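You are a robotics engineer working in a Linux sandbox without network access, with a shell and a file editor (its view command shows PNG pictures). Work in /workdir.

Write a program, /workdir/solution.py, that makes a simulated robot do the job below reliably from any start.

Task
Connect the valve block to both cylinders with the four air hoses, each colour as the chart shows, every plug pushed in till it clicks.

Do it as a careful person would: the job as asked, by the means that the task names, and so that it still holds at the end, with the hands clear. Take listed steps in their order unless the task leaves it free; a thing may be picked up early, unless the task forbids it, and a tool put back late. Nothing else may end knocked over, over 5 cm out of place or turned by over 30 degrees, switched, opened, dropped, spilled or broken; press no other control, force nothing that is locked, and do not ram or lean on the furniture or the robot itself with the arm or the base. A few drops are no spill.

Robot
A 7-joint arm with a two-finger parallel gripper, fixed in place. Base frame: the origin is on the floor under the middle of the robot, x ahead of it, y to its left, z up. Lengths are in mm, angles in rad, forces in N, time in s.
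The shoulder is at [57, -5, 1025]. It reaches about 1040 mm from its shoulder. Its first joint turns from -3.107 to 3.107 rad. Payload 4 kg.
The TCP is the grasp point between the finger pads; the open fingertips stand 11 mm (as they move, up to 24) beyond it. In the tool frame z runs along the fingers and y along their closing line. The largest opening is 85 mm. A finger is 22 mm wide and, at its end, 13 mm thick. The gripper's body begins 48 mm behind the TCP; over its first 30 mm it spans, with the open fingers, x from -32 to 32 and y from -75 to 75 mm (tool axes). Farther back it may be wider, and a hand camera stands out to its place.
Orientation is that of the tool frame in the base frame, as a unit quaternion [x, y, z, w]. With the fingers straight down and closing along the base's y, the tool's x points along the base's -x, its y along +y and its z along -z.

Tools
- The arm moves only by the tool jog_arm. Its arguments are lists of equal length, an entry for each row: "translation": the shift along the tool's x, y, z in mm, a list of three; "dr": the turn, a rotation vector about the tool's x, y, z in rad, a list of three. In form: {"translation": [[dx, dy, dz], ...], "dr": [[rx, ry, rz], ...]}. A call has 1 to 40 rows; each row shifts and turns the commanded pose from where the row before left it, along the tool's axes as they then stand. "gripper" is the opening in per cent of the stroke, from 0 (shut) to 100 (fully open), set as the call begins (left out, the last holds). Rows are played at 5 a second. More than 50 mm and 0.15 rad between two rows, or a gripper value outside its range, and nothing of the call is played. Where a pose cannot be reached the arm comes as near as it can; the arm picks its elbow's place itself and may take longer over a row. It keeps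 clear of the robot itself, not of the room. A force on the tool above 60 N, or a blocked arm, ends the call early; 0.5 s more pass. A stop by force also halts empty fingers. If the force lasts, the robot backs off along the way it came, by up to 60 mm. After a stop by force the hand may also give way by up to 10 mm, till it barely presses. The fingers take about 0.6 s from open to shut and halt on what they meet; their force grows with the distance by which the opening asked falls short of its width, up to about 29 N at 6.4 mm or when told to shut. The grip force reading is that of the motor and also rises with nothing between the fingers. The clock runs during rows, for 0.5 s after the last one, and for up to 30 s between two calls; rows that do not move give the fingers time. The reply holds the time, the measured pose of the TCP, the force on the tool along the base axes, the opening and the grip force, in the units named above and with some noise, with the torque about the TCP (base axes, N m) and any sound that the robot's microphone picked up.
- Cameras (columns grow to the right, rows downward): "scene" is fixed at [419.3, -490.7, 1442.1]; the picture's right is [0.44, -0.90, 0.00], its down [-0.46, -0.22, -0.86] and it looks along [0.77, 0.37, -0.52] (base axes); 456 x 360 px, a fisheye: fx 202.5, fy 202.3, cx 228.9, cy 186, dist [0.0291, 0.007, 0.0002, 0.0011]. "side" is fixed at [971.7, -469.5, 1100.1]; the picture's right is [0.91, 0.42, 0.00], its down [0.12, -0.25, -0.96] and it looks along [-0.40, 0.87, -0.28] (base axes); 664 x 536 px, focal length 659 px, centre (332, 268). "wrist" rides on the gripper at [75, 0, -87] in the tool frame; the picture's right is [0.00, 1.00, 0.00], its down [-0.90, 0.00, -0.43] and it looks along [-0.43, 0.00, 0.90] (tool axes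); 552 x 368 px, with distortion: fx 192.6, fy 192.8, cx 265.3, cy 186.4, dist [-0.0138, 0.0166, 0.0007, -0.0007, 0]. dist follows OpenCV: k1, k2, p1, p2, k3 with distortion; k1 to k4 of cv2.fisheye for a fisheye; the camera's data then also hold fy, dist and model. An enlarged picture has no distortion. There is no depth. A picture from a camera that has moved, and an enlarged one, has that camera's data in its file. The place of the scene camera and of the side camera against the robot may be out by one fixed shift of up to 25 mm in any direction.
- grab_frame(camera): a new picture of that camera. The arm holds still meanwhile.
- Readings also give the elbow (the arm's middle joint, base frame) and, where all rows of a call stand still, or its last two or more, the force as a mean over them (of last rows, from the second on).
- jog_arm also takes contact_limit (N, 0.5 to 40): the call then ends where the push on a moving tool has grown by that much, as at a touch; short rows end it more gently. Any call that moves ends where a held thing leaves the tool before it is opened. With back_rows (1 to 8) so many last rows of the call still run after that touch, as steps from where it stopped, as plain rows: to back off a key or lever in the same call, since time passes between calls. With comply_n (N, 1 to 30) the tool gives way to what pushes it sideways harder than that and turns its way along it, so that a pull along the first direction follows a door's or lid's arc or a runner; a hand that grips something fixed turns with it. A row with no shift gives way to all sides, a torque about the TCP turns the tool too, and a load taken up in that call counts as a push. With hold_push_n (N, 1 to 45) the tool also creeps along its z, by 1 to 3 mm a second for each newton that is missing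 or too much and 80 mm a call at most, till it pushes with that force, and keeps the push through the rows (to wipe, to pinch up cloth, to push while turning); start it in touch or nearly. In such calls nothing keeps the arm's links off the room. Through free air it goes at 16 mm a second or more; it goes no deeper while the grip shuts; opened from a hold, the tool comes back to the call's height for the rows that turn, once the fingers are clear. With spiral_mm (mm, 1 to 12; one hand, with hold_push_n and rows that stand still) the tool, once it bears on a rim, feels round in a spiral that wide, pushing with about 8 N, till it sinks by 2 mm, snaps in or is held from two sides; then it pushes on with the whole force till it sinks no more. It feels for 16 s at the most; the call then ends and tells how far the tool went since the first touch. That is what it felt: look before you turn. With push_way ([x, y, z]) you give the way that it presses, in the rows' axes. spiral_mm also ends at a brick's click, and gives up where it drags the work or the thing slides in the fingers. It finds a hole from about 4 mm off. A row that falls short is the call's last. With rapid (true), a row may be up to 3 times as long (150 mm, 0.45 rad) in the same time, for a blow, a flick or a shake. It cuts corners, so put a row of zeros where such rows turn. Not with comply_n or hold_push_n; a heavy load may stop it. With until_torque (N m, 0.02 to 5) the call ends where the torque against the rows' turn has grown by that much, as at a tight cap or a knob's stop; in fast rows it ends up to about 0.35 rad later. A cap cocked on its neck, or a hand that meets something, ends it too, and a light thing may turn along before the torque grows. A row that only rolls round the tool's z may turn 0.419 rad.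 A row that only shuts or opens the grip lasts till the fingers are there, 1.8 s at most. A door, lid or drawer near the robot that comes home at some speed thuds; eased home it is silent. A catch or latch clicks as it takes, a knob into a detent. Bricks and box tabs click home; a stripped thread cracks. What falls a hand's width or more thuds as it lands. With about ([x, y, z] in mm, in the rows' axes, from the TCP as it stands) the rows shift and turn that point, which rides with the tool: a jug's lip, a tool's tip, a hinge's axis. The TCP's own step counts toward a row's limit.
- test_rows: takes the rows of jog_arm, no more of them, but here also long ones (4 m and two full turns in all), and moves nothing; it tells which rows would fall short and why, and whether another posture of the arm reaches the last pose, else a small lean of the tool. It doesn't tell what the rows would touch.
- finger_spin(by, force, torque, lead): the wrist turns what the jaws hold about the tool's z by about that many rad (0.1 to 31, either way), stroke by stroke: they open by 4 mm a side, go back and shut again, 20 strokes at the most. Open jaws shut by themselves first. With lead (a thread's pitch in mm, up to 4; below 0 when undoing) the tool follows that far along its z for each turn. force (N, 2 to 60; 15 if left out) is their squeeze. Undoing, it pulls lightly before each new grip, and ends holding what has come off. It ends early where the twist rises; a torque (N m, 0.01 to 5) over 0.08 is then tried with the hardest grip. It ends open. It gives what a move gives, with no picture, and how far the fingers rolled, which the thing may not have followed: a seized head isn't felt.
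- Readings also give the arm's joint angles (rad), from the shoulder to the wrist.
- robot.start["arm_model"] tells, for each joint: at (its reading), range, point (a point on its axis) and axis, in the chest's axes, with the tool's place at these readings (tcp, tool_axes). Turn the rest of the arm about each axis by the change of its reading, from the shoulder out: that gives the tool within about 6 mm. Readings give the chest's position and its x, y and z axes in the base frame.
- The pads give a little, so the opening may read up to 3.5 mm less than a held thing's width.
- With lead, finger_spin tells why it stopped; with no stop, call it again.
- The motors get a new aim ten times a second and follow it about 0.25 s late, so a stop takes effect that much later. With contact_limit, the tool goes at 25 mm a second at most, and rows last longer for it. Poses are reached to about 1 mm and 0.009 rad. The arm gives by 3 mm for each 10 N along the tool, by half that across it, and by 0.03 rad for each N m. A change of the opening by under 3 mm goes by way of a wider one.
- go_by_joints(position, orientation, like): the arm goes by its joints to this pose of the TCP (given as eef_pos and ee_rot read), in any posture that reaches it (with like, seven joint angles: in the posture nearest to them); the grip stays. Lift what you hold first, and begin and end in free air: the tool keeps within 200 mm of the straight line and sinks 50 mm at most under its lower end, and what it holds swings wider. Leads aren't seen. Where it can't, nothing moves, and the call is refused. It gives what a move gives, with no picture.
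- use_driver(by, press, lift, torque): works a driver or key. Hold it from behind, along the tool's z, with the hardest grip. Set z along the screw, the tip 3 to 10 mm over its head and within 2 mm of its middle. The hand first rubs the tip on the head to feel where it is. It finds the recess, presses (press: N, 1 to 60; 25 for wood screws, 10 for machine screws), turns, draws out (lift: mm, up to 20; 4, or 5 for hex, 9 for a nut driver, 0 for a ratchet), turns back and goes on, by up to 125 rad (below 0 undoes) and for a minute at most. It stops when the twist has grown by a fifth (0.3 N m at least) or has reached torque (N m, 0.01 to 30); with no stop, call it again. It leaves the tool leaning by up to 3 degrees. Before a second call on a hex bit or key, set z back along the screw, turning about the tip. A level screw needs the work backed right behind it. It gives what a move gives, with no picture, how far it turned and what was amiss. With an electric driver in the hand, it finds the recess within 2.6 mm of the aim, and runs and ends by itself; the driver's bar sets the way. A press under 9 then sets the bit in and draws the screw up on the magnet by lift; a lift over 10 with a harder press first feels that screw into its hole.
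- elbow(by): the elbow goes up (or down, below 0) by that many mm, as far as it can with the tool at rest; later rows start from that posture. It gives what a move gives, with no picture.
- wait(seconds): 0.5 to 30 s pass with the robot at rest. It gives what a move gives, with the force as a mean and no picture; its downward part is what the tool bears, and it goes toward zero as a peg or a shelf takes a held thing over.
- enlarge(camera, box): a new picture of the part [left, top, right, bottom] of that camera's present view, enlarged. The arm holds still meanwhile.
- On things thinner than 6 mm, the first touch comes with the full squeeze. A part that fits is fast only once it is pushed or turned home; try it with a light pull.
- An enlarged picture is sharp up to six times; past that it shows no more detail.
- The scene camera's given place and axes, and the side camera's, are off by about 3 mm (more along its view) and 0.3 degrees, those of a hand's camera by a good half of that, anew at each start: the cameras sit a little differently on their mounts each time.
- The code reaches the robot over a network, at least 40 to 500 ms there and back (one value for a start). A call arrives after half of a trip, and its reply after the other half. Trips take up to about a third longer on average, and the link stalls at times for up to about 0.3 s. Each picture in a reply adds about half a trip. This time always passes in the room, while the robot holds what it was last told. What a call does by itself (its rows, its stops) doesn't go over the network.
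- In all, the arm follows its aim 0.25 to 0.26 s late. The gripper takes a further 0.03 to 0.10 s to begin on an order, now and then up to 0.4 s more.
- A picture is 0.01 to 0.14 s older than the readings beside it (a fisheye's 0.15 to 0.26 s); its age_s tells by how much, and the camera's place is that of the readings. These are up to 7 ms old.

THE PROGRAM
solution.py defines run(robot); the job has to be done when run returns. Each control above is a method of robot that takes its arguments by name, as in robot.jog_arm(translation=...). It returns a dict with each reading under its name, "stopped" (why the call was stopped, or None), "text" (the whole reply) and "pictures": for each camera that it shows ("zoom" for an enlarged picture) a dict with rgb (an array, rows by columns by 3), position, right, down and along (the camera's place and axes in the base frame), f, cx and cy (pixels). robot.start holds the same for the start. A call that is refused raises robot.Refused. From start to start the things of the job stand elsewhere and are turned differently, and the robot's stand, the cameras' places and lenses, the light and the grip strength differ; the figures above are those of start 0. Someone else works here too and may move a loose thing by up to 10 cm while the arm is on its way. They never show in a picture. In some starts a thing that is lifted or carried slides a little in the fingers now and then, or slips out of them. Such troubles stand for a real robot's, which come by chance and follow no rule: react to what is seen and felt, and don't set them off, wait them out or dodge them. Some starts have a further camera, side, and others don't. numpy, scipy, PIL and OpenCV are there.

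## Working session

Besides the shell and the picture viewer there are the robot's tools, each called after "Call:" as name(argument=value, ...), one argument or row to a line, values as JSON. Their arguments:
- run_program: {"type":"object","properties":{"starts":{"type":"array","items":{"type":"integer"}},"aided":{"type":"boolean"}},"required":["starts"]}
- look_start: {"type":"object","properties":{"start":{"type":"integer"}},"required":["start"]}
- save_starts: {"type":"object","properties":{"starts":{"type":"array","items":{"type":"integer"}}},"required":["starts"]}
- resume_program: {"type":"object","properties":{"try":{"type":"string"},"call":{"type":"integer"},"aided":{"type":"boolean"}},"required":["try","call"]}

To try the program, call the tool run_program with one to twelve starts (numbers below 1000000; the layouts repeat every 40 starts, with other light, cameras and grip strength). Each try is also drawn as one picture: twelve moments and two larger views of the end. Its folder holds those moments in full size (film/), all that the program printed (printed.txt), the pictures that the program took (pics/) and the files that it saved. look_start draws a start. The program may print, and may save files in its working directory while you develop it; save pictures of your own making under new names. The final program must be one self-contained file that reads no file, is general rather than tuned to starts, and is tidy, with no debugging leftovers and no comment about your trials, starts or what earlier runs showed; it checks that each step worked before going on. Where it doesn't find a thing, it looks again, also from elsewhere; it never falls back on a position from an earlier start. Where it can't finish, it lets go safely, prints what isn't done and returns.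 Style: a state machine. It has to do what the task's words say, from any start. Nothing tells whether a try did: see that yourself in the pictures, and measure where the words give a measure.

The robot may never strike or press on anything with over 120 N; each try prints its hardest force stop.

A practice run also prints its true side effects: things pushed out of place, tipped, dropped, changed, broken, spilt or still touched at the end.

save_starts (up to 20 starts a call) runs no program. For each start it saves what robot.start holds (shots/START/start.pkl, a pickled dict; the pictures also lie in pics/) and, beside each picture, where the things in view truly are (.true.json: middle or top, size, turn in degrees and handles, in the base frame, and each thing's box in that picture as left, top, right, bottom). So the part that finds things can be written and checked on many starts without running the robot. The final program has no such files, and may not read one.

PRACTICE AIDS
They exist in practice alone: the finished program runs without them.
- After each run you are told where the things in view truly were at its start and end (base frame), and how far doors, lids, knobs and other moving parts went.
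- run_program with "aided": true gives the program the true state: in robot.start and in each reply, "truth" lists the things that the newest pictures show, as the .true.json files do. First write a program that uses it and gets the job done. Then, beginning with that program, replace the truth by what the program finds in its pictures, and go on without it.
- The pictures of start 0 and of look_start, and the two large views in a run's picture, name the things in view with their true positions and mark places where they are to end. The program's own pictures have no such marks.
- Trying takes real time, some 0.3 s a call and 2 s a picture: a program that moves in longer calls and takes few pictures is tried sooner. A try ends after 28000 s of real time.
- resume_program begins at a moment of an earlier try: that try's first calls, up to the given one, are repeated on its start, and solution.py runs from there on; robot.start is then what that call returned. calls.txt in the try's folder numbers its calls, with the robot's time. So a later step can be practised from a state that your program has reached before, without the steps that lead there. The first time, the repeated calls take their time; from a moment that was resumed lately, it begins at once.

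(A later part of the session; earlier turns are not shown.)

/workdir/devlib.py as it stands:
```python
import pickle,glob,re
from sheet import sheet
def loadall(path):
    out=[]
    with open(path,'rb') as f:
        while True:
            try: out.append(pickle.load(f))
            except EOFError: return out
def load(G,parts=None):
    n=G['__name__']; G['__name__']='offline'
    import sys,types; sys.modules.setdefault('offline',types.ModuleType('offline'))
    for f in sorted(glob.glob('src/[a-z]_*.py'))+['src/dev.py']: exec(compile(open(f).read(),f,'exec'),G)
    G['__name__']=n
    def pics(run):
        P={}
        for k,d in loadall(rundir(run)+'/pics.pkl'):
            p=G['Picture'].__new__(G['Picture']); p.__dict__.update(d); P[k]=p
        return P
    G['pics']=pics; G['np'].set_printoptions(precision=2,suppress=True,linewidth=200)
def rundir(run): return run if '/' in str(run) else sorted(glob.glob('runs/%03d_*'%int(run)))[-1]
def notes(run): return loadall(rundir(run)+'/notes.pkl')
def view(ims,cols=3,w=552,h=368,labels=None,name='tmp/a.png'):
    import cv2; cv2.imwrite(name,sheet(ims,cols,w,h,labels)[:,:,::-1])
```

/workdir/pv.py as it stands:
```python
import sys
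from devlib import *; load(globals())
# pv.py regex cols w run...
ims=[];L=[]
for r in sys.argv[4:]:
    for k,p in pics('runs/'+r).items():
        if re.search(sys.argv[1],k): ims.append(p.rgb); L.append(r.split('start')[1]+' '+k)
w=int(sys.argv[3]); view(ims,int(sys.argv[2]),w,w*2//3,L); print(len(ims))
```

```bash
cd /workdir && for s in 19 35; do echo "#### $s"; awk '/^== PUSH/{p=1} /^== (LET_GO|AIM|PUT_DOWN)/{if(p)print; p=0} p||/^held/||/^rail/' runs/024_start$s/log.txt | cut -c1-230 | head -70; done
```

```text
#### 19
rail [450.9 -121.9 740.5] 0.00 [-1.7 1.1 1.8] [-3.7 1.2 0.1] 0.04
held [-1.2 -2.0 18.2] [-100.0 -0.0 0.8] 0.18
held [-2.7 -2.2 21.0] [-99.9 -0.1 -4.3] 0.16
held [-2.4 -2.1 20.3] [-100.0 0.2 -2.7] 0.17
== PUSH yellow 0
  112 move P([-24.4 220.5 61.7] -0 l0.03) {'contact_limit': 10} err[-2.9 -0.7 -1.1] F[-3.1 0.6 -3.2] gap 15.0 q3 -0.1 q7 2.77 
depth 6.06
  114 move P([-19.4 220.6 60.7] -0 l0.03) {'contact_limit': 20} err[-4.6 -1.0 -0.3] F[-6.5 0.7 -0.3] gap 15.0 q3 -0.1 q7 2.77 
  116 move P([-14.4 220.7 60.6] -0 l0.03) {'contact_limit': 20} err[-8.8 -1.1 -0.2] F[-14.4 -0.4 4.5] gap 15.0 q3 -0.2 q7 2.77 
  117 move P([-10.4 220.6 62.0] -0 l0.03) {'contact_limit': 20} err[-12.3 -0.9 -1.4] F[-17.4 -1.2 2.5] gap 15.0 q3 -0.2 q7 2.77 
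  120 move P([-6.4 220.4 62.7] -0 l0.03) {'contact_limit': 20} err[-9.5 -0.6 -4.0] F[-29.1 -0.9 -2.3] gap 15.0 q3 -0.2 q7 2.77 heard: snap
  122 move P([-20.7 220.4 62.7] -0 l0.03)  err[4.5 -0.5 -4.4] F[-7.9 -0.6 -11.7] gap 15.0 q3 -0.2 q7 2.76 
pull 17.17 17.36 -7.87 True
MISS 17.17 [-7.9 -0.6 -11.7] True
pic 017_rim
  123 move P([-16.2 220.4 62.7] -0 l0.03)  err[0.1 -0.7 -4.3] F[-14.0 0.1 -8.6] gap 15.0 q3 -0.2 q7 2.76 
  125 move P([-59.4 220.4 62.7] -0 l0.03) {'contact_limit': 16} err[42.7 -0.4 -3.7] F[-1.5 -0.3 -1.0] gap 15.0 q3 -0.2 q7 2.74 stopped in row 6: the force on the tool changed by as much as was asked; the commanded pose now lies on
  126 move P([-14.1 220.4 62.7] -0 l0.03)  err[-2.3 -0.5 -3.0] F[-4.1 -0.6 -4.9] gap 15.0 q3 -0.2 q7 2.75 
== LET_GO yellow 0
== PUSH yellow 0
  163 move P([-19.0 218.4 57.3] -0 l0.00) {'contact_limit': 20} err[-1.5 1.0 0.7] F[-1.6 2.0 0.4] gap 15.1 q3 -0.4 q7 2.53 
  165 move P([-14.0 218.8 57.4] -0 l0.00) {'contact_limit': 20} err[-6.2 0.6 0.8] F[-10.1 2.1 3.2] gap 14.7 q3 -0.4 q7 2.54 
  167 move P([-10.0 219.2 58.4] -0 l0.00) {'contact_limit': 20} err[-10.0 0.2 -0.3] F[-15.8 2.9 4.8] gap 14.7 q3 -0.4 q7 2.54 
  168 move P([-6.0 219.7 59.8] -0 l0.00) {'contact_limit': 20} err[-13.3 0.0 -2.2] F[-20.7 2.1 3.1] gap 14.7 q3 -0.4 q7 2.54 
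MISS 13.87 [-20.7 2.1 3.1] False
pic 019_rim
  169 move P([-19.2 220.2 60.8] -0 l0.00)  err[-0.5 -0.4 -3.7] F[-18.9 1.7 -4.1] gap 14.7 q3 -0.4 q7 2.53 
  172 move P([-59.0 220.2 60.8] -0 l0.00) {'contact_limit': 16} err[38.0 -0.5 -1.8] F[-1.6 0.7 -0.3] gap 14.7 q3 -0.3 q7 2.49 stopped in row 9: the force on the tool changed by as much as was asked; the commanded pose now lies on 
  173 move P([-17.6 220.2 60.8] -0 l0.00)  err[-2.5 -0.4 -0.9] F[-3.2 1.9 -0.7] gap 14.7 q3 -0.4 q7 2.52 
== LET_GO yellow 0
== PUSH yellow 0
  209 move P([-19.3 218.4 57.2] -0 l0.00) {'contact_limit': 20} err[-1.2 1.1 -0.0] F[-1.9 1.9 0.7] gap 14.6 q3 -0.3 q7 2.54 
  211 move P([-14.3 218.7 57.4] -0 l0.00) {'contact_limit': 20} err[-5.9 0.7 -0.0] F[-10.4 2.3 3.0] gap 14.6 q3 -0.3 q7 2.55 
  213 move P([-10.3 219.2 58.3] -0 l0.00) {'contact_limit': 20} err[-9.5 0.0 -1.0] F[-15.9 2.4 3.2] gap 14.6 q3 -0.3 q7 2.55 
  214 move P([-6.3 219.7 59.3] -0 l0.00) {'contact_limit': 20} err[-13.2 -0.4 -2.1] F[-20.4 2.5 2.2] gap 14.6 q3 -0.4 q7 2.56 
MISS 13.86 [-20.4 2.5 2.2] False
pic 021_rim
  215 move P([-19.5 220.2 60.0] -0 l0.00)  err[-0.2 -0.7 -3.1] F[-18.9 2.9 -4.2] gap 14.6 q3 -0.4 q7 2.55 
  218 move P([-59.3 220.2 60.0] -0 l0.00) {'contact_limit': 16} err[38.6 -0.4 -1.3] F[-2.1 -0.2 -1.1] gap 14.6 q3 -0.3 q7 2.51 stopped in row 9: the force on the tool changed by as much as was asked; the commanded pose now lies on
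  219 move P([-17.7 220.2 60.0] -0 l0.00)  err[-2.6 -0.3 -0.9] F[-3.4 -1.0 -1.9] gap 14.6 q3 -0.4 q7 2.53 
== LET_GO yellow 0
== PUSH yellow 0
  257 move P([-20.1 218.0 57.6] -0 l0.00) {'contact_limit': 20} err[-1.4 1.4 -0.3] F[-1.2 3.7 0.1] gap 14.9 q3 -0.3 q7 2.54 
  259 move P([-15.1 218.8 57.7] -0 l0.00) {'contact_limit': 20} err[-6.1 0.7 -0.2] F[-8.9 2.0 2.8] gap 14.9 q3 -0.4 q7 2.54 
  260 move P([-11.1 219.2 58.5] -0 l0.00) {'contact_limit': 20} err[-9.8 0.1 -0.9] F[-15.4 2.3 3.4] gap 14.9 q3 -0.4 q7 2.55 
  262 move P([-7.1 219.6 59.5] -0 l0.00) {'contact_limit': 20} err[-13.6 -0.2 -1.9] F[-20.9 2.1 2.7] gap 14.9 q3 -0.4 q7 2.55 
MISS 13.60 [-20.9 2.1 2.7] False
pic 023_rim
  263 move P([-20.5 220.0 60.3] -0 l0.00)  err[-0.3 -0.5 -3.2] F[-18.1 3.4 -5.8] gap 14.9 q3 -0.4 q7 2.53 
  265 move P([-60.1 220.0 60.3] -0 l0.00) {'contact_limit': 16} err[37.9 -0.1 -1.3] F[-1.8 0.2 -2.1] gap 14.9 q3 -0.3 q7 2.49 stopped in row 9: the force on the tool changed by as much as was asked; the commanded pose now lies on 
  266 move P([-18.9 220.0 60.3] -0 l0.00)  err[-2.5 0.0 -0.6] F[-3.2 0.3 -0.5] gap 14.9 q3 -0.4 q7 2.52 
== LET_GO yellow 0
== PUSH yellow 0
  303 move P([-19.3 217.6 58.0] -0 l0.00) {'contact_limit': 20} err[-0.9 1.8 -0.0] F[-2.1 3.1 0.4] gap 14.9 q3 -0.4 q7 2.53 
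  305 move P([-14.3 218.2 58.1] -0 l0.00) {'contact_limit': 20} err[-5.7 1.3 0.2] F[-9.0 2.2 3.0] gap 14.9 q3 -0.4 q7 2.53 
  306 move P([-10.3 218.6 59.0] -0 l0.00) {'contact_limit': 20} err[-9.2 1.0 -0.3] F[-15.1 2.1 4.2] gap 14.9 q3 -0.4 q7 2.53 
  308 move P([-6.3 219.0 60.3] -0 l0.00) {'contact_limit': 20} err[-13.0 0.7 -1.5] F[-19.5 2.3 1.9] gap 14.9 q3 -0.4 q7 2.54 
MISS 13.70 [-19.5 2.3 1.9] False
pic 025_rim
  309 move P([-19.6 219.5 60.8] -0 l0.00)  err[0.2 0.0 -2.4] F[-18.4 2.5 -1.5] gap 14.9 q3 -0.4 q7 2.54 
  311 move P([-59.3 219.5 60.8] -0 l0.00) {'contact_limit': 16} err[38.4 0.1 -1.7] F[0.0 0.3 -0.1] gap 14.9 q3 -0.4 q7 2.50 stopped in row 9: the force on the tool changed by as much as was asked; the commanded pose now lies on th
  312 move P([-18.3 219.5 60.8] -0 l0.00)  err[-2.1 0.2 -0.8] F[-2.6 0.9 -0.7] gap 14.9 q3 -0.4 q7 2.52 
== LET_GO yellow 0
held [-2.1 -1.7 20.7] [-100.0 0.6 -0.5] 0.25
held [-1.5 -1.9 19.7] [-100.0 0.4 1.0] 0.21
== PUSH red 2
  388 move P([-26.3 70.1 61.8] -360 l0.01) {'contact_limit': 10} err[-2.1 0.7 -1.7] F[-3.0 -0.7 -3.2] gap 15.0 q3 0.2 q7 -2.74 
depth 5.14
  389 move P([-21.3 70.0 60.8] -360 l0.01) {'contact_limit': 20} err[-3.5 0.6 -0.8] F[-6.0 0.9 -0.4] gap 15.0 q3 0.2 q7 -2.74 
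  391 move P([-16.3 70.1 60.7] -360 l0.01) {'contact_limit': 20} err[-6.9 0.6 -0.8] F[-11.9 -1.1 3.8] gap 15.0 q3 0.2 q7 -2.75 
#### 35
rail [499.4 -69.9 742.7] 0.00 [13.9 8.5 2.6] [35.8 -60.3 -2.8] 0.18
held [-1.7 5.2 18.2] [-99.8 -2.1 6.2] 0.19
held [-2.2 5.4 18.6] [-99.8 -2.4 6.5] 0.18
== PUSH yellow 4
  117 move P([-25.4 -27.6 59.2] -360 l0.06) {'contact_limit': 10} err[-3.6 0.4 0.6] F[-6.0 0.4 1.1] gap 14.8 q3 0.2 q7 -2.68 
depth 6.19
  119 move P([-20.4 -27.5 59.6] -360 l0.06) {'contact_limit': 20} err[-7.8 1.5 -1.6] F[-11.2 2.0 1.0] gap 14.8 q3 0.2 q7 -2.68 
  121 move P([-15.4 -27.1 59.9] -360 l0.06) {'contact_limit': 20} err[-5.5 3.4 -2.6] F[-7.6 4.8 -1.8] gap 14.8 q3 0.2 q7 -2.68 
  123 move P([-11.4 -26.2 59.3] -360 l0.06) {'contact_limit': 20} err[-8.2 2.7 -1.8] F[-11.2 4.3 -0.5] gap 14.8 q3 0.2 q7 -2.69 
  125 move P([-7.4 -25.3 59.2] -360 l0.06) {'contact_limit': 20} err[-7.8 2.0 -1.7] F[-11.0 2.8 -0.8] gap 14.8 q3 0.2 q7 -2.69 heard: snap
  127 move P([-19.1 -25.3 59.2] -360 l0.06)  err[3.5 2.0 -2.2] F[4.0 3.4 -5.0] gap 14.8 q3 0.2 q7 -2.68 
pull 19.76 19.63 4.03 True
  128 move P([-15.1 -25.3 59.2] -360 l0.06)  err[-0.5 2.0 -2.1] F[-0.1 3.4 -3.3] gap 14.8 q3 0.2 q7 -2.68 
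== LET_GO yellow 4
held [-2.1 5.6 19.1] [-99.6 -3.0 8.0] 0.15
held [-2.0 5.6 19.6] [-99.7 -2.6 6.7] 0.17
== PUSH yellow 0
  184 move P([-27.9 213.0 60.0] -360 l0.07) {'contact_limit': 10} err[-0.8 0.1 0.9] F[-0.5 -0.0 -0.3] gap 14.4 q3 0.8 q7 -2.77 
depth 6.52
  186 move P([-22.9 213.0 59.9] -360 l0.07) {'contact_limit': 20} err[-5.4 0.5 1.1] F[-9.5 -0.5 3.1] gap 14.4 q3 0.8 q7 -2.77 
  188 move P([-17.9 212.9 60.9] -360 l0.07) {'contact_limit': 20} err[-10.1 0.8 0.3] F[-17.6 -1.4 6.1] gap 14.4 q3 0.8 q7 -2.78 
  190 move P([-13.9 212.7 62.7] -360 l0.07) {'contact_limit': 20} err[-13.7 1.0 -1.1] F[-24.2 -0.6 4.8] gap 14.4 q3 0.8 q7 -2.78 
  193 move P([-9.9 212.5 64.1] -360 l0.07) {'contact_limit': 20} err[-17.2 1.5 -2.5] F[-31.2 -3.7 4.2] gap 14.4 q3 0.8 q7 -2.78 
MISS 7.22 [-31.2 -3.7 4.2] False
pic 020_rim
  195 move P([-29.7 212.5 64.1] -360 l0.07)  err[1.6 1.1 -4.1] F[-28.5 -1.6 -3.0] gap 14.4 q3 0.8 q7 -2.75 
  198 move P([-62.9 212.5 64.1] -360 l0.07) {'contact_limit': 16} err[30.2 -3.2 1.6] F[0.2 -0.2 -0.1] gap 14.4 q3 0.8 q7 -2.72 
== AIM yellow 0
held [-1.9 5.6 18.5] [-99.7 -2.6 7.7] 0.17
== PUSH yellow 0
  208 move P([-27.8 213.4 59.9] -360 l0.08) {'contact_limit': 10} err[-0.9 -0.4 -0.2] F[-2.6 0.4 -0.4] gap 14.4 q3 0.8 q7 -2.77 
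depth 6.57
  210 move P([-22.8 213.5 59.8] -360 l0.08) {'contact_limit': 20} err[-5.5 -0.5 -1.0] F[-10.7 -0.3 2.2] gap 14.4 q3 0.8 q7 -2.77 
  212 move P([-17.8 213.5 60.5] -360 l0.08) {'contact_limit': 20} err[-10.1 -0.2 -1.8] F[-16.2 -0.5 2.0] gap 14.4 q3 0.8 q7 -2.77 
  214 move P([-13.8 213.4 61.1] -360 l0.08) {'contact_limit': 20} err[-13.8 0.4 -2.4] F[-22.7 -1.3 4.2] gap 14.4 q3 0.8 q7 -2.78 
  217 move P([-9.8 213.1 62.3] -360 l0.08) {'contact_limit': 20} err[-4.6 4.3 -4.3] F[-26.3 4.9 -2.3] gap 14.4 q3 0.8 q7 -2.77 heard: snap
  219 move P([-20.6 213.1 62.3] -360 l0.08)  err[5.9 4.3 -4.5] F[-9.8 7.9 -8.7] gap 14.4 q3 0.8 q7 -2.75 
pull 20.62 20.59 -9.78 True
MISS 20.62 [-9.8 7.9 -8.7] True
pic 022_rim
  221 move P([-16.1 213.1 62.3] -360 l0.08)  err[1.5 4.3 -4.4] F[-16.2 5.0 -5.1] gap 14.4 q3 0.8 q7 -2.75 
  223 move P([-62.8 213.1 62.3] -360 l0.08) {'contact_limit': 16} err[47.0 4.4 -3.6] F[-0.9 0.4 0.2] gap 14.4 q3 0.8 q7 -2.73 stopped in row 7: the force on the tool changed by as much as was asked; the commanded pose now lies on 
  225 move P([-14.7 213.1 62.3] -360 l0.08)  err[-0.4 4.6 -2.9] F[0.1 7.2 -5.0] gap 14.4 q3 0.8 q7 -2.76 
== LET_GO yellow 0
== PUSH yellow 0
  265 move P([-20.8 218.3 56.6] -0 l0.00) {'contact_limit': 20} err[-0.0 0.1 -0.5] F[-0.7 -1.1 -0.1] gap 15.2 q3 -0.3 q7 2.57 
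  267 move P([-15.8 218.1 56.6] -0 l0.00) {'contact_limit': 20} err[-4.8 0.1 -0.3] F[-6.7 0.1 2.5] gap 15.0 q3 -0.3 q7 2.58 
  269 move P([-11.8 218.1 57.4] -0 l0.00) {'contact_limit': 20} err[-8.4 -0.3 -1.2] F[-12.7 -0.5 2.8] gap 15.0 q3 -0.3 q7 2.58 
  270 move P([-7.8 218.0 58.2] -0 l0.00) {'contact_limit': 20} err[-12.1 -0.2 -2.2] F[-17.5 -0.9 2.9] gap 15.0 q3 -0.3 q7 2.59 
MISS 14.95 [-17.5 -0.9 2.9] False
pic 024_rim
  272 move P([-19.9 217.8 59.1] -0 l0.00)  err[-0.2 0.1 -3.2] F[-16.2 -0.0 -4.8] gap 15.0 q3 -0.3 q7 2.57 
  275 move P([-60.8 217.8 59.1] -0 l0.00) {'contact_limit': 16} err[39.6 0.0 -1.3] F[-1.0 -1.2 -1.5] gap 15.0 q3 -0.3 q7 2.54 stopped in row 8: the force on the tool changed by as much as was asked; the commanded pose now lies on 
  276 move P([-18.2 217.8 59.1] -0 l0.00)  err[-2.4 0.1 -1.0] F[-4.7 -1.5 -1.2] gap 15.0 q3 -0.3 q7 2.56 
== LET_GO yellow 0
== PUSH yellow 0
  323 move P([-19.3 217.9 57.9] -0 l0.00) {'contact_limit': 20} err[0.3 0.0 0.4] F[0.1 -1.5 0.1] gap 14.7 q3 -0.3 q7 2.57 
  325 move P([-14.3 217.6 57.9] -0 l0.00) {'contact_limit': 20} err[-4.8 0.5 0.2] F[-7.0 -2.5 4.6] gap 14.7 q3 -0.3 q7 2.57 
  327 move P([-10.3 217.1 59.3] -0 l0.00) {'contact_limit': 20} err[-8.3 0.7 -0.8] F[-13.6 -1.4 4.8] gap 14.7 q3 -0.3 q7 2.58 
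  328 move P([-6.3 216.8 60.8] -0 l0.00) {'contact_limit': 20} err[-12.1 0.9 -2.1] F[-18.0 -0.9 2.9] gap 14.7 q3 -0.3 q7 2.59 
MISS 14.36 [-18.0 -0.9 2.9] False
pic 026_rim
  330 move P([-18.9 216.6 61.6] -0 l0.00)  err[0.1 0.9 -3.6] F[-15.0 2.3 -4.6] gap 14.7 q3 -0.3 q7 2.58 
  333 move P([-59.3 216.6 61.6] -0 l0.00) {'contact_limit': 16} err[39.4 1.2 -1.6] F[-1.5 -1.3 -2.3] gap 14.7 q3 -0.3 q7 2.56 stopped in row 7: the force on the tool changed by as much as was asked; the commanded pose now lies on 
  334 move P([-17.3 216.6 61.6] -0 l0.00)  err[-1.6 1.4 -1.0] F[-2.4 1.6 -4.3] gap 14.7 q3 -0.3 q7 2.58 
== LET_GO yellow 0
== PUSH yellow 0
  377 move P([-20.9 219.2 57.5] -0 l0.00) {'contact_limit': 20} err[-0.0 -0.8 0.1] F[-0.1 -0.2 0.4] gap 14.6 q3 -0.3 q7 2.56 
  379 move P([-15.9 219.1 57.7] -0 l0.00) {'contact_limit': 20} err[-4.7 -0.8 0.2] F[-8.5 -1.3 2.6] gap 14.6 q3 -0.3 q7 2.57 
  380 move P([-11.9 218.9 58.4] -0 l0.00) {'contact_limit': 20} err[-8.1 -0.7 -0.6] F[-13.7 -1.6 4.3] gap 14.6 q3 -0.3 q7 2.58 
```

```bash
cd /workdir && cat > clk.py <<'E'
import sys,re,glob,numpy as np
V=lambda k,x:[float(v) for v in re.search(k+r'\[(.*?)\]',x).group(1).split()]
rows={}
for r in [d for a in sys.argv[1:] for d in sorted(glob.glob('runs/'+a+'*'))]:
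    try: L=open(r+'/log.txt').read().split('\n')
    except: continue
    out=[];prev=''
    for i,l in enumerate(L):
        if l.startswith('== PUSH'):
            j=i+1;mx=0;sn=None;gap=0
            while j<len(L) and not L[j].startswith(('pull','MISS','==')):
                if L[j].startswith('  '):
                    f=-V('F',L[j])[0]; mx=max(mx,f)
                    if 'snap' in L[j]: sn=f
                j+=1
            if j>=len(L): break
            d=L[j].split()[1]
            out.append('%s%s%s:%s/%s'%('R' if prev.startswith('== REGRASP') else '',l.split()[2][0],l.split()[3],('%.0f'%sn if sn is not None else '(%.0f)'%mx),d[:4]))
        if l.startswith('=='): prev=l
    rows.setdefault(int(r.split('start')[1].split('_')[0]),[]).append((r[5:8],out))
for s in sorted(rows):
    for r,o in rows[s]:
        if o: print(s,r,' '.join(o))
E
python3 clk.py 013 014 015 023 024
```

```text
0 015 y0:15/15.6 y4:16/15.2 r1:12/15.5 r2:15/15.8 g5:13/15.0 g6:14/15.0 b3:15/16.1 b7:(0)/1.08 b7:20/13.1
1 014 y4:14/15.5 y0:12/16.0 r1:13/16.3 r2:13/15.9 g5:14/16.3 g6:14/14.9 b3:12/16.3 b7:13/14.9
2 013 b7:15/14.6 b3:16/15.5 y4:(24)/10.6 y4:21/15.7 y0:12/15.8 r2:13/16.4 r1:17/17.1 g5:16/14.1 g6:16/14.8
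3 023 y4:17/15.2 y0:16/14.9 r1:10/14.8 r2:9/13.4 g5:9/13.6 g6:12/14.7 b3:12/13.9 b7:11/15.2
4 014 b7:10/14.4 b3:13/16.7 r2:20/15.9 r1:25/16.0 y4:24/15.4 y0:(25)/13.2 Ry0:14/15.0 g5:19/14.7 g6:18/13.9
5 023 y4:10/14.0 y0:14/15.3 r1:15/14.8 r2:9/14.8 g5:10/13.9 g6:17/11.8 b3:9/13.1 b7:(1)/0.10 b7:11/12.5
6 015 y4:10/16.6 y0:9/17.3 g6:15/14.3 g5:19/13.8 r2:11/16.6 r1:17/14.8 b3:14/15.6 b7:14/16.2
7 015 y0:12/15.3 y4:14/14.1 g5:16/14.1 g6:13/15.0 r2:14/15.6 r1:15/14.4 b3:19/15.6 b7:(20)/19.4 b7:(1)/1.58 b7:17/13.5
8 023 y0:14/14.4 y4:11/14.9 r1:17/15.5 r2:9/14.0 g5:11/12.7 g6:(1)/0.99 g6:9/13.4 b3:(0)/0.16 b3:10/12.7 b7:10/12.1
9 015 y4:15/15.3 y0:11/14.6 r2:12/15.2 r1:14/15.9 g5:13/14.2 g6:16/13.9 b3:14/14.1 b7:15/13.6
10 015 y0:11/16.2 y4:13/16.3 r2:16/17.4 r1:18/16.9 g5:14/15.7 g6:15/14.5 b3:13/16.2 b7:16/13.9
11 023 y4:9/13.3 y0:10/13.2 r1:9/14.2 r2:9/13.6 g5:10/12.4 g6:9/13.6 b3:9/13.2 b7:10/12.5
12 015 y4:14/15.2 y0:14/14.2 r1:16/14.8 r2:13/14.9 g5:17/14.5 g6:(1)/2.90 g6:15/14.5 b3:15/15.7 b7:17/13.3
13 014 y4:16/15.1 y0:(1)/2.31 y0:22/14.7 r1:16/14.6 r2:14/15.5 g5:13/14.5 g6:19/14.5 b3:14/14.7 b7:20/13.8
14 015 y4:11/16.2 y0:12/15.8 r1:14/14.7 r2:18/15.7 g5:11/15.9 g6:18/15.5 b3:14/14.8 b7:16/14.3
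15 023 y4:9/14.5 y0:11/13.4 r1:13/15.0 r2:10/13.1 g5:10/13.2 g6:10/13.5 b3:12/12.9 b7:16/13.2
16 023 y0:16/14.7 y4:15/15.1 r1:9/14.0 r2:16/14.9 g5:11/13.7 g6:9/13.4 b3:11/14.9 b7:10/13.6
17 013 y4:14/15.5 y0:13/16.1 r1:13/15.6 r2:12/16.6 g5:15/14.7 g6:13/14.4 b3:14/14.6 b7:13/14.8
18 015 y0:16/15.0 y4:17/14.8 g5:13/16.6 g6:11/16.8 r2:17/14.5 r1:18/14.4 b3:15/14.7 b7:(1)/2.18 b7:13/14.5
19 024 y0:29/17.1 Ry0:(21)/13.8 Ry0:(20)/13.8 Ry0:(21)/13.6 Ry0:(20)/13.7 r2:18/14.9 r1:(22)/11.8 Rr1:9/13.4 g5:9/12.1 g6:12/13.1 b3:12/15.3 b7:10/13.1
20 014 y4:10/15.8 y0:15/13.9 g5:12/14.9 g6:14/14.4 r2:13/15.8 r1:10/16.1 b3:10/15.1 b7:(10)/2.37 b7:15/14.4
21 015 y4:11/16.5 y0:14/16.1 r1:13/15.5 r2:17/15.1 g5:16/15.2 g6:14/15.6 b3:13/15.8 b7:17/15.3
22 023 y4:18/14.5 r2:9/14.4 r1:12/15.1 g5:12/15.2 g6:9/13.3 b3:10/15.9 b7:9/12.9
22 024 y4:(22)/11.3 Ry4:9/12.8 y0:10/13.9 r2:12/15.0 r1:13/15.5 g5:13/14.1 g6:9/13.1 b3:11/14.4 b7:9/12.9
23 014 y4:19/16.0 y0:21/16.1 r1:12/15.7 r2:16/14.8 g5:15/14.2 g6:13/16.3 b3:15/13.1 b7:16/15.4 y4:10/16.2
24 015 y0:15/16.0 y4:13/16.3 r1:12/16.1 r2:19/14.1 g5:16/14.8 g6:17/15.0 b3:18/14.7 b7:20/13.4
25 023 y0:12/13.8 y4:9/13.1 r1:9/14.1 r2:11/14.4 g5:10/13.0 g6:9/14.0 b3:11/11.9 b7:(29)/19.0 b7:10/13.0
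26 023 y0:9/14.6 y4:11/13.1 r1:9/14.2 r2:9/13.4 g5:9/12.9 g6:(2)/0.19 g6:10/13.2 b3:9/14.5 b7:12/12.3
27 023 y4:10/13.5 y0:9/13.4 g6:15/13.1 g5:12/13.3 r2:9/13.2 r1:9/13.0 b3:9/12.5 b7:9/13.9
28 015 y0:12/14.8 r2:16/16.0 r1:14/15.0 g5:12/14.9 g6:14/15.2 b7:16/14.7 b3:13/15.3
28 023 b7:12/13.2 b3:12/14.7 y4:9/13.1 g5:9/13.8 r2:13/14.5 r1:12/15.7
28 024 y4:10/16.1 y0:9/13.9 r2:12/15.2 r1:11/15.4 g5:(0)/1.41 g5:19/14.0 Rg5:(19)/13.7 Rg5:(18)/13.4 Rg5:(18)/14.2 Rg5:(18)/14.0 b3:10/14.8 b7:10/13.6
29 024 y0:9/13.2 y4:10/14.5 g5:13/14.8 g6:10/14.4 r2:15/14.6 r1:9/13.9 b3:10/14.2 b7:9/14.3
30 024 y4:(26)/12.0 Ry4:12/13.7 y0:34/18.3 Ry0:(23)/13.2 y0:(23)/12.3 Ry0:11/13.5 r1:14/15.3 r2:(24)/13.4 Rr2:12/13.1 g5:13/12.8 g6:16/15.0 b3:11/13.4 b7:10/13.3
31 024 y0:9/13.6 y4:13/16.1 g5:9/14.5 g6:14/14.7 r2:10/14.1 r1:9/14.5 b3:9/14.8 b7:10/13.1
32 024 y4:16/13.6 y0:9/13.2 r2:9/12.7 r1:15/14.8 g5:11/13.0 g6:10/13.0 b3:9/13.7 b7:11/13.3
33 015 y0:10/15.6 y4:11/15.9 r2:16/15.3 g5:13/14.4 g6:14/15.4 b3:12/15.8 b7:17/13.8
33 023 y4:8/13.7 y0:12/14.8 r2:12/16.2 r1:9/13.6 g5:14/15.0 g6:10/14.8 b3:10/14.6 b7:10/13.7
33 024 y4:11/15.3 y0:10/13.2 r1:11/16.2 r2:11/15.8 g5:12/14.8 g6:10/14.5 b3:13/15.2 b7:15/14.7
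34 024 y0:12/14.4 y4:9/13.5 r2:9/14.8 r1:9/14.1 g5:10/13.3 g6:9/12.9 b3:9/13.7 b7:10/12.4
35 024 y4:11/19.7 y0:(31)/7.22 y0:26/20.6 Ry0:(18)/14.9 Ry0:(18)/14.3 Ry0:(18)/14.9 y0:(33)/11.9 y0:9/21.4 r1:9/20.9 r2:10/17.9 g5:(27)/21.0 g5:12/19.3 g6:(32)/14.5 g6:27/17.8 Rg6:(21)/13.5 Rg6:(21)/13.0 Rg6:(20)/13.2 b3:(26)/22.8 b3:13/20.6 b7:26/20.6 Rb7:(24)/12.5 Rb7:(23)/12.3 Rb7:(22)/11.8
36 024 y4:(22)/11.8 Ry4:10/13.0 y0:29/20.7 Ry0:(20)/13.0 Ry0:(21)/13.1 r2:12/15.3 r1:12/16.1 g5:9/13.6 g6:9/13.5 b3:13/14.8 b7:18/15.5
37 014 b7:12/15.2 b3:14/14.8 y4:13/16.2 y0:13/15.8 r2:10/16.6 r1:14/15.1 g5:14/14.8 g6:13/14.3
39 024 y4:9/13.9 y0:9/14.2 r2:9/12.6 r1:9/13.7 g5:10/12.7 g6:12/12.0 b3:10/12.4 b7:11/13.1
```

```bash
cd /workdir && sed -n 60,231p src/a_head.py; grep -h "^rail" runs/0{13,14,15,23,24}*/log.txt
```

```text
class Picture:
    """A picture with its camera model."""

    def __init__(self, data):
        self.rgb = data["rgb"]
        self.origin = np.array(data["position"], float)
        self.axes = Rotation.from_matrix(np.column_stack([data["right"], data["down"], data["along"]])).as_matrix()
        self.matrix = np.array([[data["f"], 0, data["cx"]], [0, data.get("fy", data["f"]), data["cy"]], [0, 0, 1.0]])
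        self.dist = np.array(data.get("dist", np.zeros(5)), float)
        self.size = np.array(self.rgb.shape[1::-1])

    def placed(self, origin, axes):
        other = copy.copy(self)
        other.origin, other.axes = origin, axes
        return other

    def corrected(self, correction):
        """The picture with its camera shifted and turned along its own axes."""
        return self.placed(self.origin + self.axes @ correction[:3], self.axes @ cv2.Rodrigues(correction[3:])[0])

    def rays(self, pixels):
        pixels = np.asarray(pixels, float).reshape(-1, 1, 2)
        flat = cv2.undistortPointsIter(pixels, self.matrix, self.dist, None, None, (3, 20, 1e-6)).reshape(-1, 2)
        return unit(np.column_stack([flat, np.ones(len(flat))]) @ self.axes.T)

    def on_plane(self, pixels, z):
        rays = self.rays(pixels)
        return self.origin + rays * ((z - self.origin[2]) / rays[:, 2:])

    def project(self, points):
        local = (np.asarray(points, float) - self.origin) @ self.axes
        depth = np.maximum(local[..., 2], 1e-3)
        x, y = np.clip(local[..., 0] / depth, -3, 3), np.clip(local[..., 1] / depth, -3, 3)
        k1, k2, p1, p2, k3 = self.dist
        r2 = x * x + y * y
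        scale = 1 + r2 * (k1 + r2 * (k2 + r2 * k3))
        bent = np.stack([x * scale + 2 * p1 * x * y + p2 * (r2 + 2 * x * x),
                         y * scale + 2 * p2 * x * y + p1 * (r2 + 2 * y * y)], axis=-1)
        return bent * np.diag(self.matrix)[:2] + self.matrix[:2, 2]

    def holds(self, pixels, margin=0):
        return np.all((pixels >= margin) & (pixels <= self.size - 1 - margin), axis=-1)


def table_colour(rgb):
    """The colour of the largest light area, which is the table top."""
    pixels = rgb[::3, ::3].reshape(-1, 3).astype(float)
    bright = pixels.sum(1)
    light = pixels[bright >= np.percentile(bright, 60)]
    warmth = (light[:, 0] - light[:, 2]) / light.sum(1)
    low, high = np.percentile(warmth, [45, 90])
    return np.median(light[(warmth >= low) & (warmth <= high)], axis=0)


def colour_scores(rgb, table):
    """For each hose colour a picture that is 0 on the table and about 1 on that colour."""
    r, g, b = np.moveaxis(rgb.astype(np.float32) / table.astype(np.float32), -1, 0)
    top = np.maximum(np.maximum(r, g), b) + 0.08
    return {"red": (r - g - 2 * np.maximum(g - b - 0.03, 0)) / top / 0.53,
            "green": (g - r - 2 * np.maximum(b - 0.85 * g, 0)) / top / 0.5,
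            "blue": (b - np.maximum(r, g)) / top / 0.45,
            "yellow": (g - b - 2 * np.maximum(g - r, 0)) / top / 0.5}


def blobs(mask, weight=None):
    """Middles (column, row) and areas of the patches of a mask."""
    labels, count = ndimage.label(mask, np.ones((3, 3)))
    if not count:
        return np.zeros((0, 2)), np.zeros(0)
    index = np.arange(1, count + 1)
    middles = ndimage.center_of_mass(mask if weight is None else weight, labels, index)
    return np.array(middles)[:, ::-1], ndimage.sum(mask, labels, index)


def corners(box):
    return np.array(list(itertools.product(*np.transpose(box))), float)


class Rail:
    """The frame of the row of blocks."""

    def __init__(self, origin, heading):
        self.origin, self.heading = np.array(origin, float), heading
        self.axes = Rotation.from_rotvec(heading * UP).as_matrix()
        self.table = self.origin[2]
        self.ports = self.world(np.column_stack([np.zeros(8), PORT_W, np.full(8, PORT_H)]))

    def world(self, points):
        return np.asarray(points, float) @ self.axes.T + self.origin

    def local(self, points):
        return (np.asarray(points, float) - self.origin) @ self.axes

    def silhouette(self, picture, boxes):
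        """The part of a picture that these boxes cover."""
        mask = np.zeros(picture.rgb.shape[:2], np.uint8)
        for box in boxes:
            pieces = np.linspace(box[0, 1], box[1, 1], int((box[1, 1] - box[0, 1]) / 60) + 2)
            for w0, w1 in zip(pieces, pieces[1:]):
                points = self.world(corners([[box[0, 0], w0, box[0, 2]], [box[1, 0], w1, box[1, 2]]]))
                if np.all(unit(points - picture.origin) @ picture.axes[:, 2] > 0.35):
                    cv2.fillConvexPoly(mask, cv2.convexHull(picture.project(points).round().astype(np.int32)), 1)
        return mask > 0


def find_rail(picture):
    """The rail, from four orange buttons on dark coils with brass ports below; None if they don't show."""
    table = table_colour(picture.rgb)
    r, g, b = np.moveaxis(picture.rgb / table, -1, 0)
    orange = (r - g) * (b > 0.5 * g) * (ndimage.median_filter(g, size=13) < 0.55)
    spots, areas = blobs(orange > 0.13, orange)
    rays = picture.rays(spots[np.argsort(-areas)[:40]]) if len(spots) >= 4 else np.zeros((0, 3))
    rays = rays[rays[:, 2] < -0.25]
    flat = rays[:, :2] / -rays[:, 2:]
    brass = ndimage.maximum_filter(colour_scores(picture.rgb, table)["yellow"], size=5) > 0.5
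    best, most = None, 3
    for first, last in itertools.combinations(flat, 2):
        drop = 3 * BUTTON_PITCH / np.linalg.norm(last - first)
        row = first + np.outer([1 / 3, 2 / 3], last - first)
        if not 100 < drop < 550 or drop * np.linalg.norm(row[:, None] - flat, axis=2).min(1).max() > 3:
            continue
        middle = picture.origin + drop * np.append((first + last) / 2, -1)
        heading = heading_of(last - first) + np.pi / 2
        heading = wrap(heading + np.pi * (level(heading) @ middle < 0))
        rail = Rail(middle - BUTTON_U * level(heading) - BUTTON_H * UP, heading)
        pixels = picture.project(rail.ports + 6 * level(heading))
        count = sum(brass[int(v), int(u)] for u, v in pixels[picture.holds(pixels)])
        if count > most:
            best, most = rail, count
    return best


def find_bores(picture, table, rail, search=12.0):
    """The middles of the ports' bores in a picture, by port index: dark discs in brass rings."""
    brass = np.clip(colour_scores(picture.rgb, table)["yellow"], 0, 0.7)
    pitch, size = 0.25, 7.5
    radius = np.hypot(*np.meshgrid(*[np.arange(-size, size + pitch, pitch)] * 2))
    template = np.clip(radius - BORE_RADIUS, -0.6, 0.6).astype(np.float32)
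    steps = np.arange(-search - size, search + size + pitch, pitch)
    face = np.stack([np.zeros((len(steps),) * 2), *np.meshgrid(steps, steps)], axis=-1) @ rail.axes.T
    found = {}
    for index, port in enumerate(rail.ports):
        if not picture.holds(picture.project(port), 15):
            continue
        pixels = picture.project(port + face).astype(np.float32)
        match = cv2.matchTemplate(cv2.remap(brass, pixels, None, cv2.INTER_LINEAR), template, cv2.TM_CCOEFF_NORMED)
        if 0.8 < match.max() < 0.98:
            peak = np.array(ndimage.center_of_mass(np.maximum(match - match.max() + 0.05, 0)))
            h, w = peak * pitch - search
            found[index] = picture.project(port + rail.axes @ [0, w, h])
            trace('bore', index, float(match.max()), w, h)  #DEV
    return found


def fit_rail(rail, sightings):
    """The rail and the camera's mounting error, from (picture, bores) pairs taken from different sides."""
    def model(x):
        return Rail(rail.origin + x[:3], rail.heading + x[3])

    def misses(x):
        ports, result = model(x).ports, []
        for picture, bores in sightings:
            for port, pixel in bores.items():
                scale = np.linalg.norm(ports[port] - picture.origin) / picture.matrix[0, 0]
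                result.append(scale * (picture.corrected(x[4:]).project(ports[port]) - pixel))
        return np.ravel(result)

    doubt = np.array([2, 2, 2, 0.004, 0.004, 0.004])
    x = least_squares(lambda y: np.append(misses(y), 0.15 * y[4:] / doubt), np.zeros(10), loss="soft_l1", f_scale=0.3,
                      x_scale=[1, 1, 1, 0.005, 1, 1, 1, 0.005, 0.005, 0.005]).x
    return model(x), x[4:], float(np.median(np.abs(misses(x))))
rail [500.2 -72.1 740.0] 0.00 [-2.7 0.3 0.1] [-1.0 2.5 -3.3] 0.03
rail [473.1 303.3 740.7] 0.79 [-0.6 -0.6 -5.5] [-2.3 0.5 -0.2] 0.04
rail [403.1 446.1 741.3] 0.79 [-0.9 1.6 -0.2] [-2.7 0.8 -1.8] 0.03
rail [368.6 480.3 740.8] 0.79 [0.6 -1.5 0.3] [0.4 1.0 -1.6] 0.03
rail [448.8 30.3 740.7] 0.00 [-0.6 -1.7 1.0] [1.4 0.0 -2.2] 0.04
rail [438.6 340.8 741.0] 0.78 [-0.1 0.9 0.3] [-2.0 -1.8 0.6] 0.02
rail [403.0 373.6 740.4] 0.79 [-1.9 2.1 1.4] [0.0 -0.6 -2.3] 0.02
rail [403.6 373.5 739.7] 0.79 [-3.5 0.5 -3.2] [-0.3 3.4 -2.3] 0.03
rail [545.4 374.2 740.3] 0.79 [-0.7 0.7 2.3] [0.6 -4.2 -1.0] 0.03
rail [437.3 339.0 740.2] 0.79 [0.1 0.3 2.5] [0.9 -1.0 0.7] 0.02
rail [402.3 445.4 740.8] 0.79 [-0.9 -0.2 -1.1] [-0.4 -1.7 0.2] 0.04
rail [500.6 -120.2 740.8] 0.00 [-0.8 0.8 -0.1] [-2.1 1.4 -3.2] 0.03
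rail [438.7 410.6 740.3] 0.78 [1.4 2.4 0.4] [-2.0 0.4 1.0] 0.02
rail [508.1 410.0 739.9] 0.79 [-1.4 1.0 -0.2] [-1.6 1.6 3.0] 0.04
rail [543.8 375.4 741.8] 0.79 [0.4 1.0 -2.5] [-2.7 1.5 -0.1] 0.04
rail [499.9 -71.4 740.3] 0.00 [-1.4 -0.2 0.9] [0.6 3.3 -0.4] 0.03
rail [331.9 444.5 740.9] 0.79 [3.3 1.2 -3.7] [-1.6 0.3 -1.0] 0.04
rail [438.9 409.6 741.2] 0.79 [-0.9 2.4 -2.4] [-2.6 2.5 1.9] 0.04
rail [438.4 338.3 740.9] 0.78 [0.3 -0.4 -3.0] [1.1 0.3 -1.7] 0.02
rail [449.3 -70.6 740.6] 0.00 [1.7 -0.2 2.5] [0.1 1.2 -0.6] 0.02
rail [500.8 30.8 739.6] -0.00 [1.3 0.5 3.0] [-0.5 4.6 -3.7] 0.02
rail [499.4 -17.6 740.8] -0.00 [2.1 0.2 2.5] [1.2 -0.5 0.7] 0.03
rail [437.9 409.9 740.4] 0.79 [0.4 -0.8 -1.7] [0.7 0.5 1.1] 0.03
rail [449.6 30.8 739.8] -0.00 [-0.0 0.9 2.9] [1.0 -0.0 -1.8] 0.03
rail [332.5 445.8 739.7] 0.79 [1.0 -0.4 -0.5] [0.4 1.8 -3.8] 0.02
rail [401.8 445.2 741.3] 0.79 [-1.2 0.8 3.6] [-0.8 1.3 -2.2] 0.04
rail [437.0 410.5 740.7] 0.78 [2.9 0.1 -2.4] [-0.9 -2.3 2.0] 0.03
rail [500.0 -71.3 740.4] 0.00 [-1.2 -0.1 0.9] [0.7 2.5 -0.4] 0.02
rail [438.8 480.9 740.7] 0.79 [0.6 0.2 -1.0] [-0.9 -1.4 0.4] 0.02
rail [331.9 444.5 740.2] 0.79 [3.4 0.9 -3.3] [-0.9 0.0 -1.3] 0.03
rail [403.4 374.1 739.2] 0.79 [-0.9 1.9 -0.3] [-1.4 -2.5 -0.3] 0.14
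rail [500.7 -20.4 740.7] 0.00 [0.2 -0.5 0.7] [-2.4 0.5 1.9] 0.03
rail [450.9 -121.9 740.5] 0.00 [-1.7 1.1 1.8] [-3.7 1.2 0.1] 0.04
rail [449.7 31.1 739.8] -0.00 [0.4 0.9 3.0] [0.9 -0.3 -1.4] 0.04
rail [500.1 -71.3 740.3] 0.00 [-1.2 -0.1 1.0] [0.4 2.9 -0.2] 0.02
rail [402.5 445.1 741.3] 0.79 [0.2 0.4 3.2] [-0.7 0.3 2.5] 0.03
rail [439.2 480.9 740.3] 0.79 [0.1 0.0 0.4] [-0.2 2.5 0.1] 0.03
rail [402.2 445.4 741.0] 0.78 [-1.4 1.2 0.1] [-1.1 -3.6 0.8] 0.02
rail [439.9 339.1 739.9] 0.79 [-0.5 -1.4 -0.6] [0.6 1.1 0.7] 0.03
rail [331.8 444.7 740.4] 0.78 [3.7 1.0 -3.3] [-1.2 0.0 -0.6] 0.04
rail [500.6 29.1 739.5] 0.00 [-0.7 -1.9 -1.2] [0.7 -1.2 -1.4] 0.02
rail [499.4 -69.9 742.7] 0.00 [13.9 8.5 2.6] [35.8 -60.3 -2.8] 0.18
rail [500.3 29.7 739.6] 0.00 [-1.2 -1.8 -0.4] [1.0 -0.6 3.3] 0.02
rail [450.6 -71.1 738.3] 0.01 [-1.5 1.5 -1.9] [-1.1 3.2 -2.7] 0.03
```

```bash
cd /workdir && sed -n 1,45p runs/024_start35/log.txt | cut -c1-200; grep -l "0.14$" runs/023*/log.txt | head; grep -H "^rail" runs/023*/log.txt | grep "0.14$"; python3 pv.py ports 3 600 024_start35
```

```text
== FIND_RAIL None None
== MEASURE_PORTS None None
  3 move P([-80.0 -130.0 280.0] 0 l0.00)  err[0.9 0.5 2.1] F[0.4 0.1 0.1] gap 85.0 q3 1.3 q7 2.68 
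  18 jump P([-80.0 -130.0 280.0] -331 l0.20)  err[-0.5 -0.4 0.5] F[0.7 0.3 0.8] gap 85.0 q3 0.1 q7 -1.91 
  20 move P([-70.0 -160.0 120.0] -334 l0.20)  err[-0.3 0.0 3.9] F[0.5 -0.1 -0.5] gap 85.0 q3 0.0 q7 -1.78 
pic 000_table
pic 001_ports
bore 3 0.96 12.00 4.00
bore 5 0.91 0.11 -0.40
bore 6 0.91 0.03 -0.32
bore 7 0.89 0.07 -0.41
  24 move P([-60.0 0.0 120.0] -360 l0.45)  err[-0.2 -0.9 1.1] F[0.1 0.8 0.3] gap 85.0 q3 -0.4 q7 -2.04 
pic 002_ports
bore 2 0.89 0.89 -1.92
bore 3 0.88 0.28 -1.87
bore 4 0.90 -0.01 -1.84
bore 5 0.90 -0.44 -1.81
  28 move P([-70.0 160.0 120.0] -377 l0.10)  err[0.3 0.8 -0.5] F[-0.2 0.4 0.2] gap 85.0 q3 1.0 q7 -3.07 
pic 003_ports
bore 1 0.88 0.05 -2.23
bore 2 0.90 -1.05 -2.21
rail [499.4 -69.9 742.7] 0.00 [13.9 8.5 2.6] [35.8 -60.3 -2.8] 0.18
== READ_CHART None None
  32 move P([-10.0 -0.0 280.0] -360 l0.80)  err[2.5 -2.7 -2.3] F[0.4 -0.0 0.2] gap 85.0 q3 1.2 q7 -2.75 
pic 004_chart
pic 005_chartz
wiring {'yellow': (0, 4), 'red': (1, 2), 'green': (5, 6), 'blue': (3, 7)}
== SURVEY None None
  37 move P([-40.0 -330.0 280.0] -368 l0.00)  err[0.2 0.3 -3.1] F[-0.2 0.3 -0.5] gap 85.0 q3 2.4 q7 -2.77 
  49 jump P([-40.0 -330.0 280.0] -180 l0.00)  err[0.6 0.2 0.3] F[-0.3 -0.3 0.2] gap 85.0 q3 0.0 q7 0.80 
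  51 move P([-40.0 -330.0 280.0] -180 l0.00) {'gripper': 100} err[0.6 0.2 0.4] F[-0.1 -0.1 -0.1] gap 85.0 q3 0.0 q7 0.80 
pic 006_over
seen (red([-53.5 -211.9 7.5] h157 s0 m0.07) red([-74.9 -257.9 7.5] h157 s0 m0.09) green([-131.6 -362.7 7.5] h135 s0 m0.20) green([-160.4 -399.3 7.5] h142 s0 m0.23))
  56 move P([-40.0 330.0 280.0] -180 l0.00) {'gripper': 100} err[-0.8 0.2 -1.4] F[0.3 0.6 0.2] gap 85.0 q3 -0.3 q7 -0.68 
pic 007_over
seen (yellow([-117.4 225.2 7.5] h-165 s0 m0.11) yellow([-127.4 270.4 7.5] h-173 s0 m0.12) red([-53.5 -211.9 7.5] h157 s0 m0.07) red([-74.9 -257.9 7.5] h157 s0 m0.09) green([-131.6 -362.7 7.5] h135 s0 
== CHOOSE None None
  59 move P([-40.0 225.2 280.0] -180 l0.00) {'gripper': 100} err[1.1 1.0 -0.8] F[-0.1 -0.4 -0.1] gap 85.0 q3 -0.3 q7 -0.45 
pic 008_over
seen (yellow([-128.2 269.5 7.5] h-165 s0 m0.07) yellow([-117.9 220.3 7.5] h-165 s0 m0.08) red([-53.5 -211.9 7.5] h157 s0 m0.07) red([-74.9 -257.9 7.5] h157 s0 m0.09) green([-131.6 -362.7 7.5] h135 s0 
pic 009_cross
cuts yellow red 0 0
pic 010_cross
cuts yellow green 0 0
pic 011_cross
runs/023_start11/log.txt
runs/023_start25/log.txt
runs/023_start33/log.txt
runs/023_start5/log.txt
runs/023_start5/log.txt:rail [403.4 374.1 739.2] 0.79 [-0.9 1.9 -0.3] [-1.4 -2.5 -0.3] 0.14
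3
```

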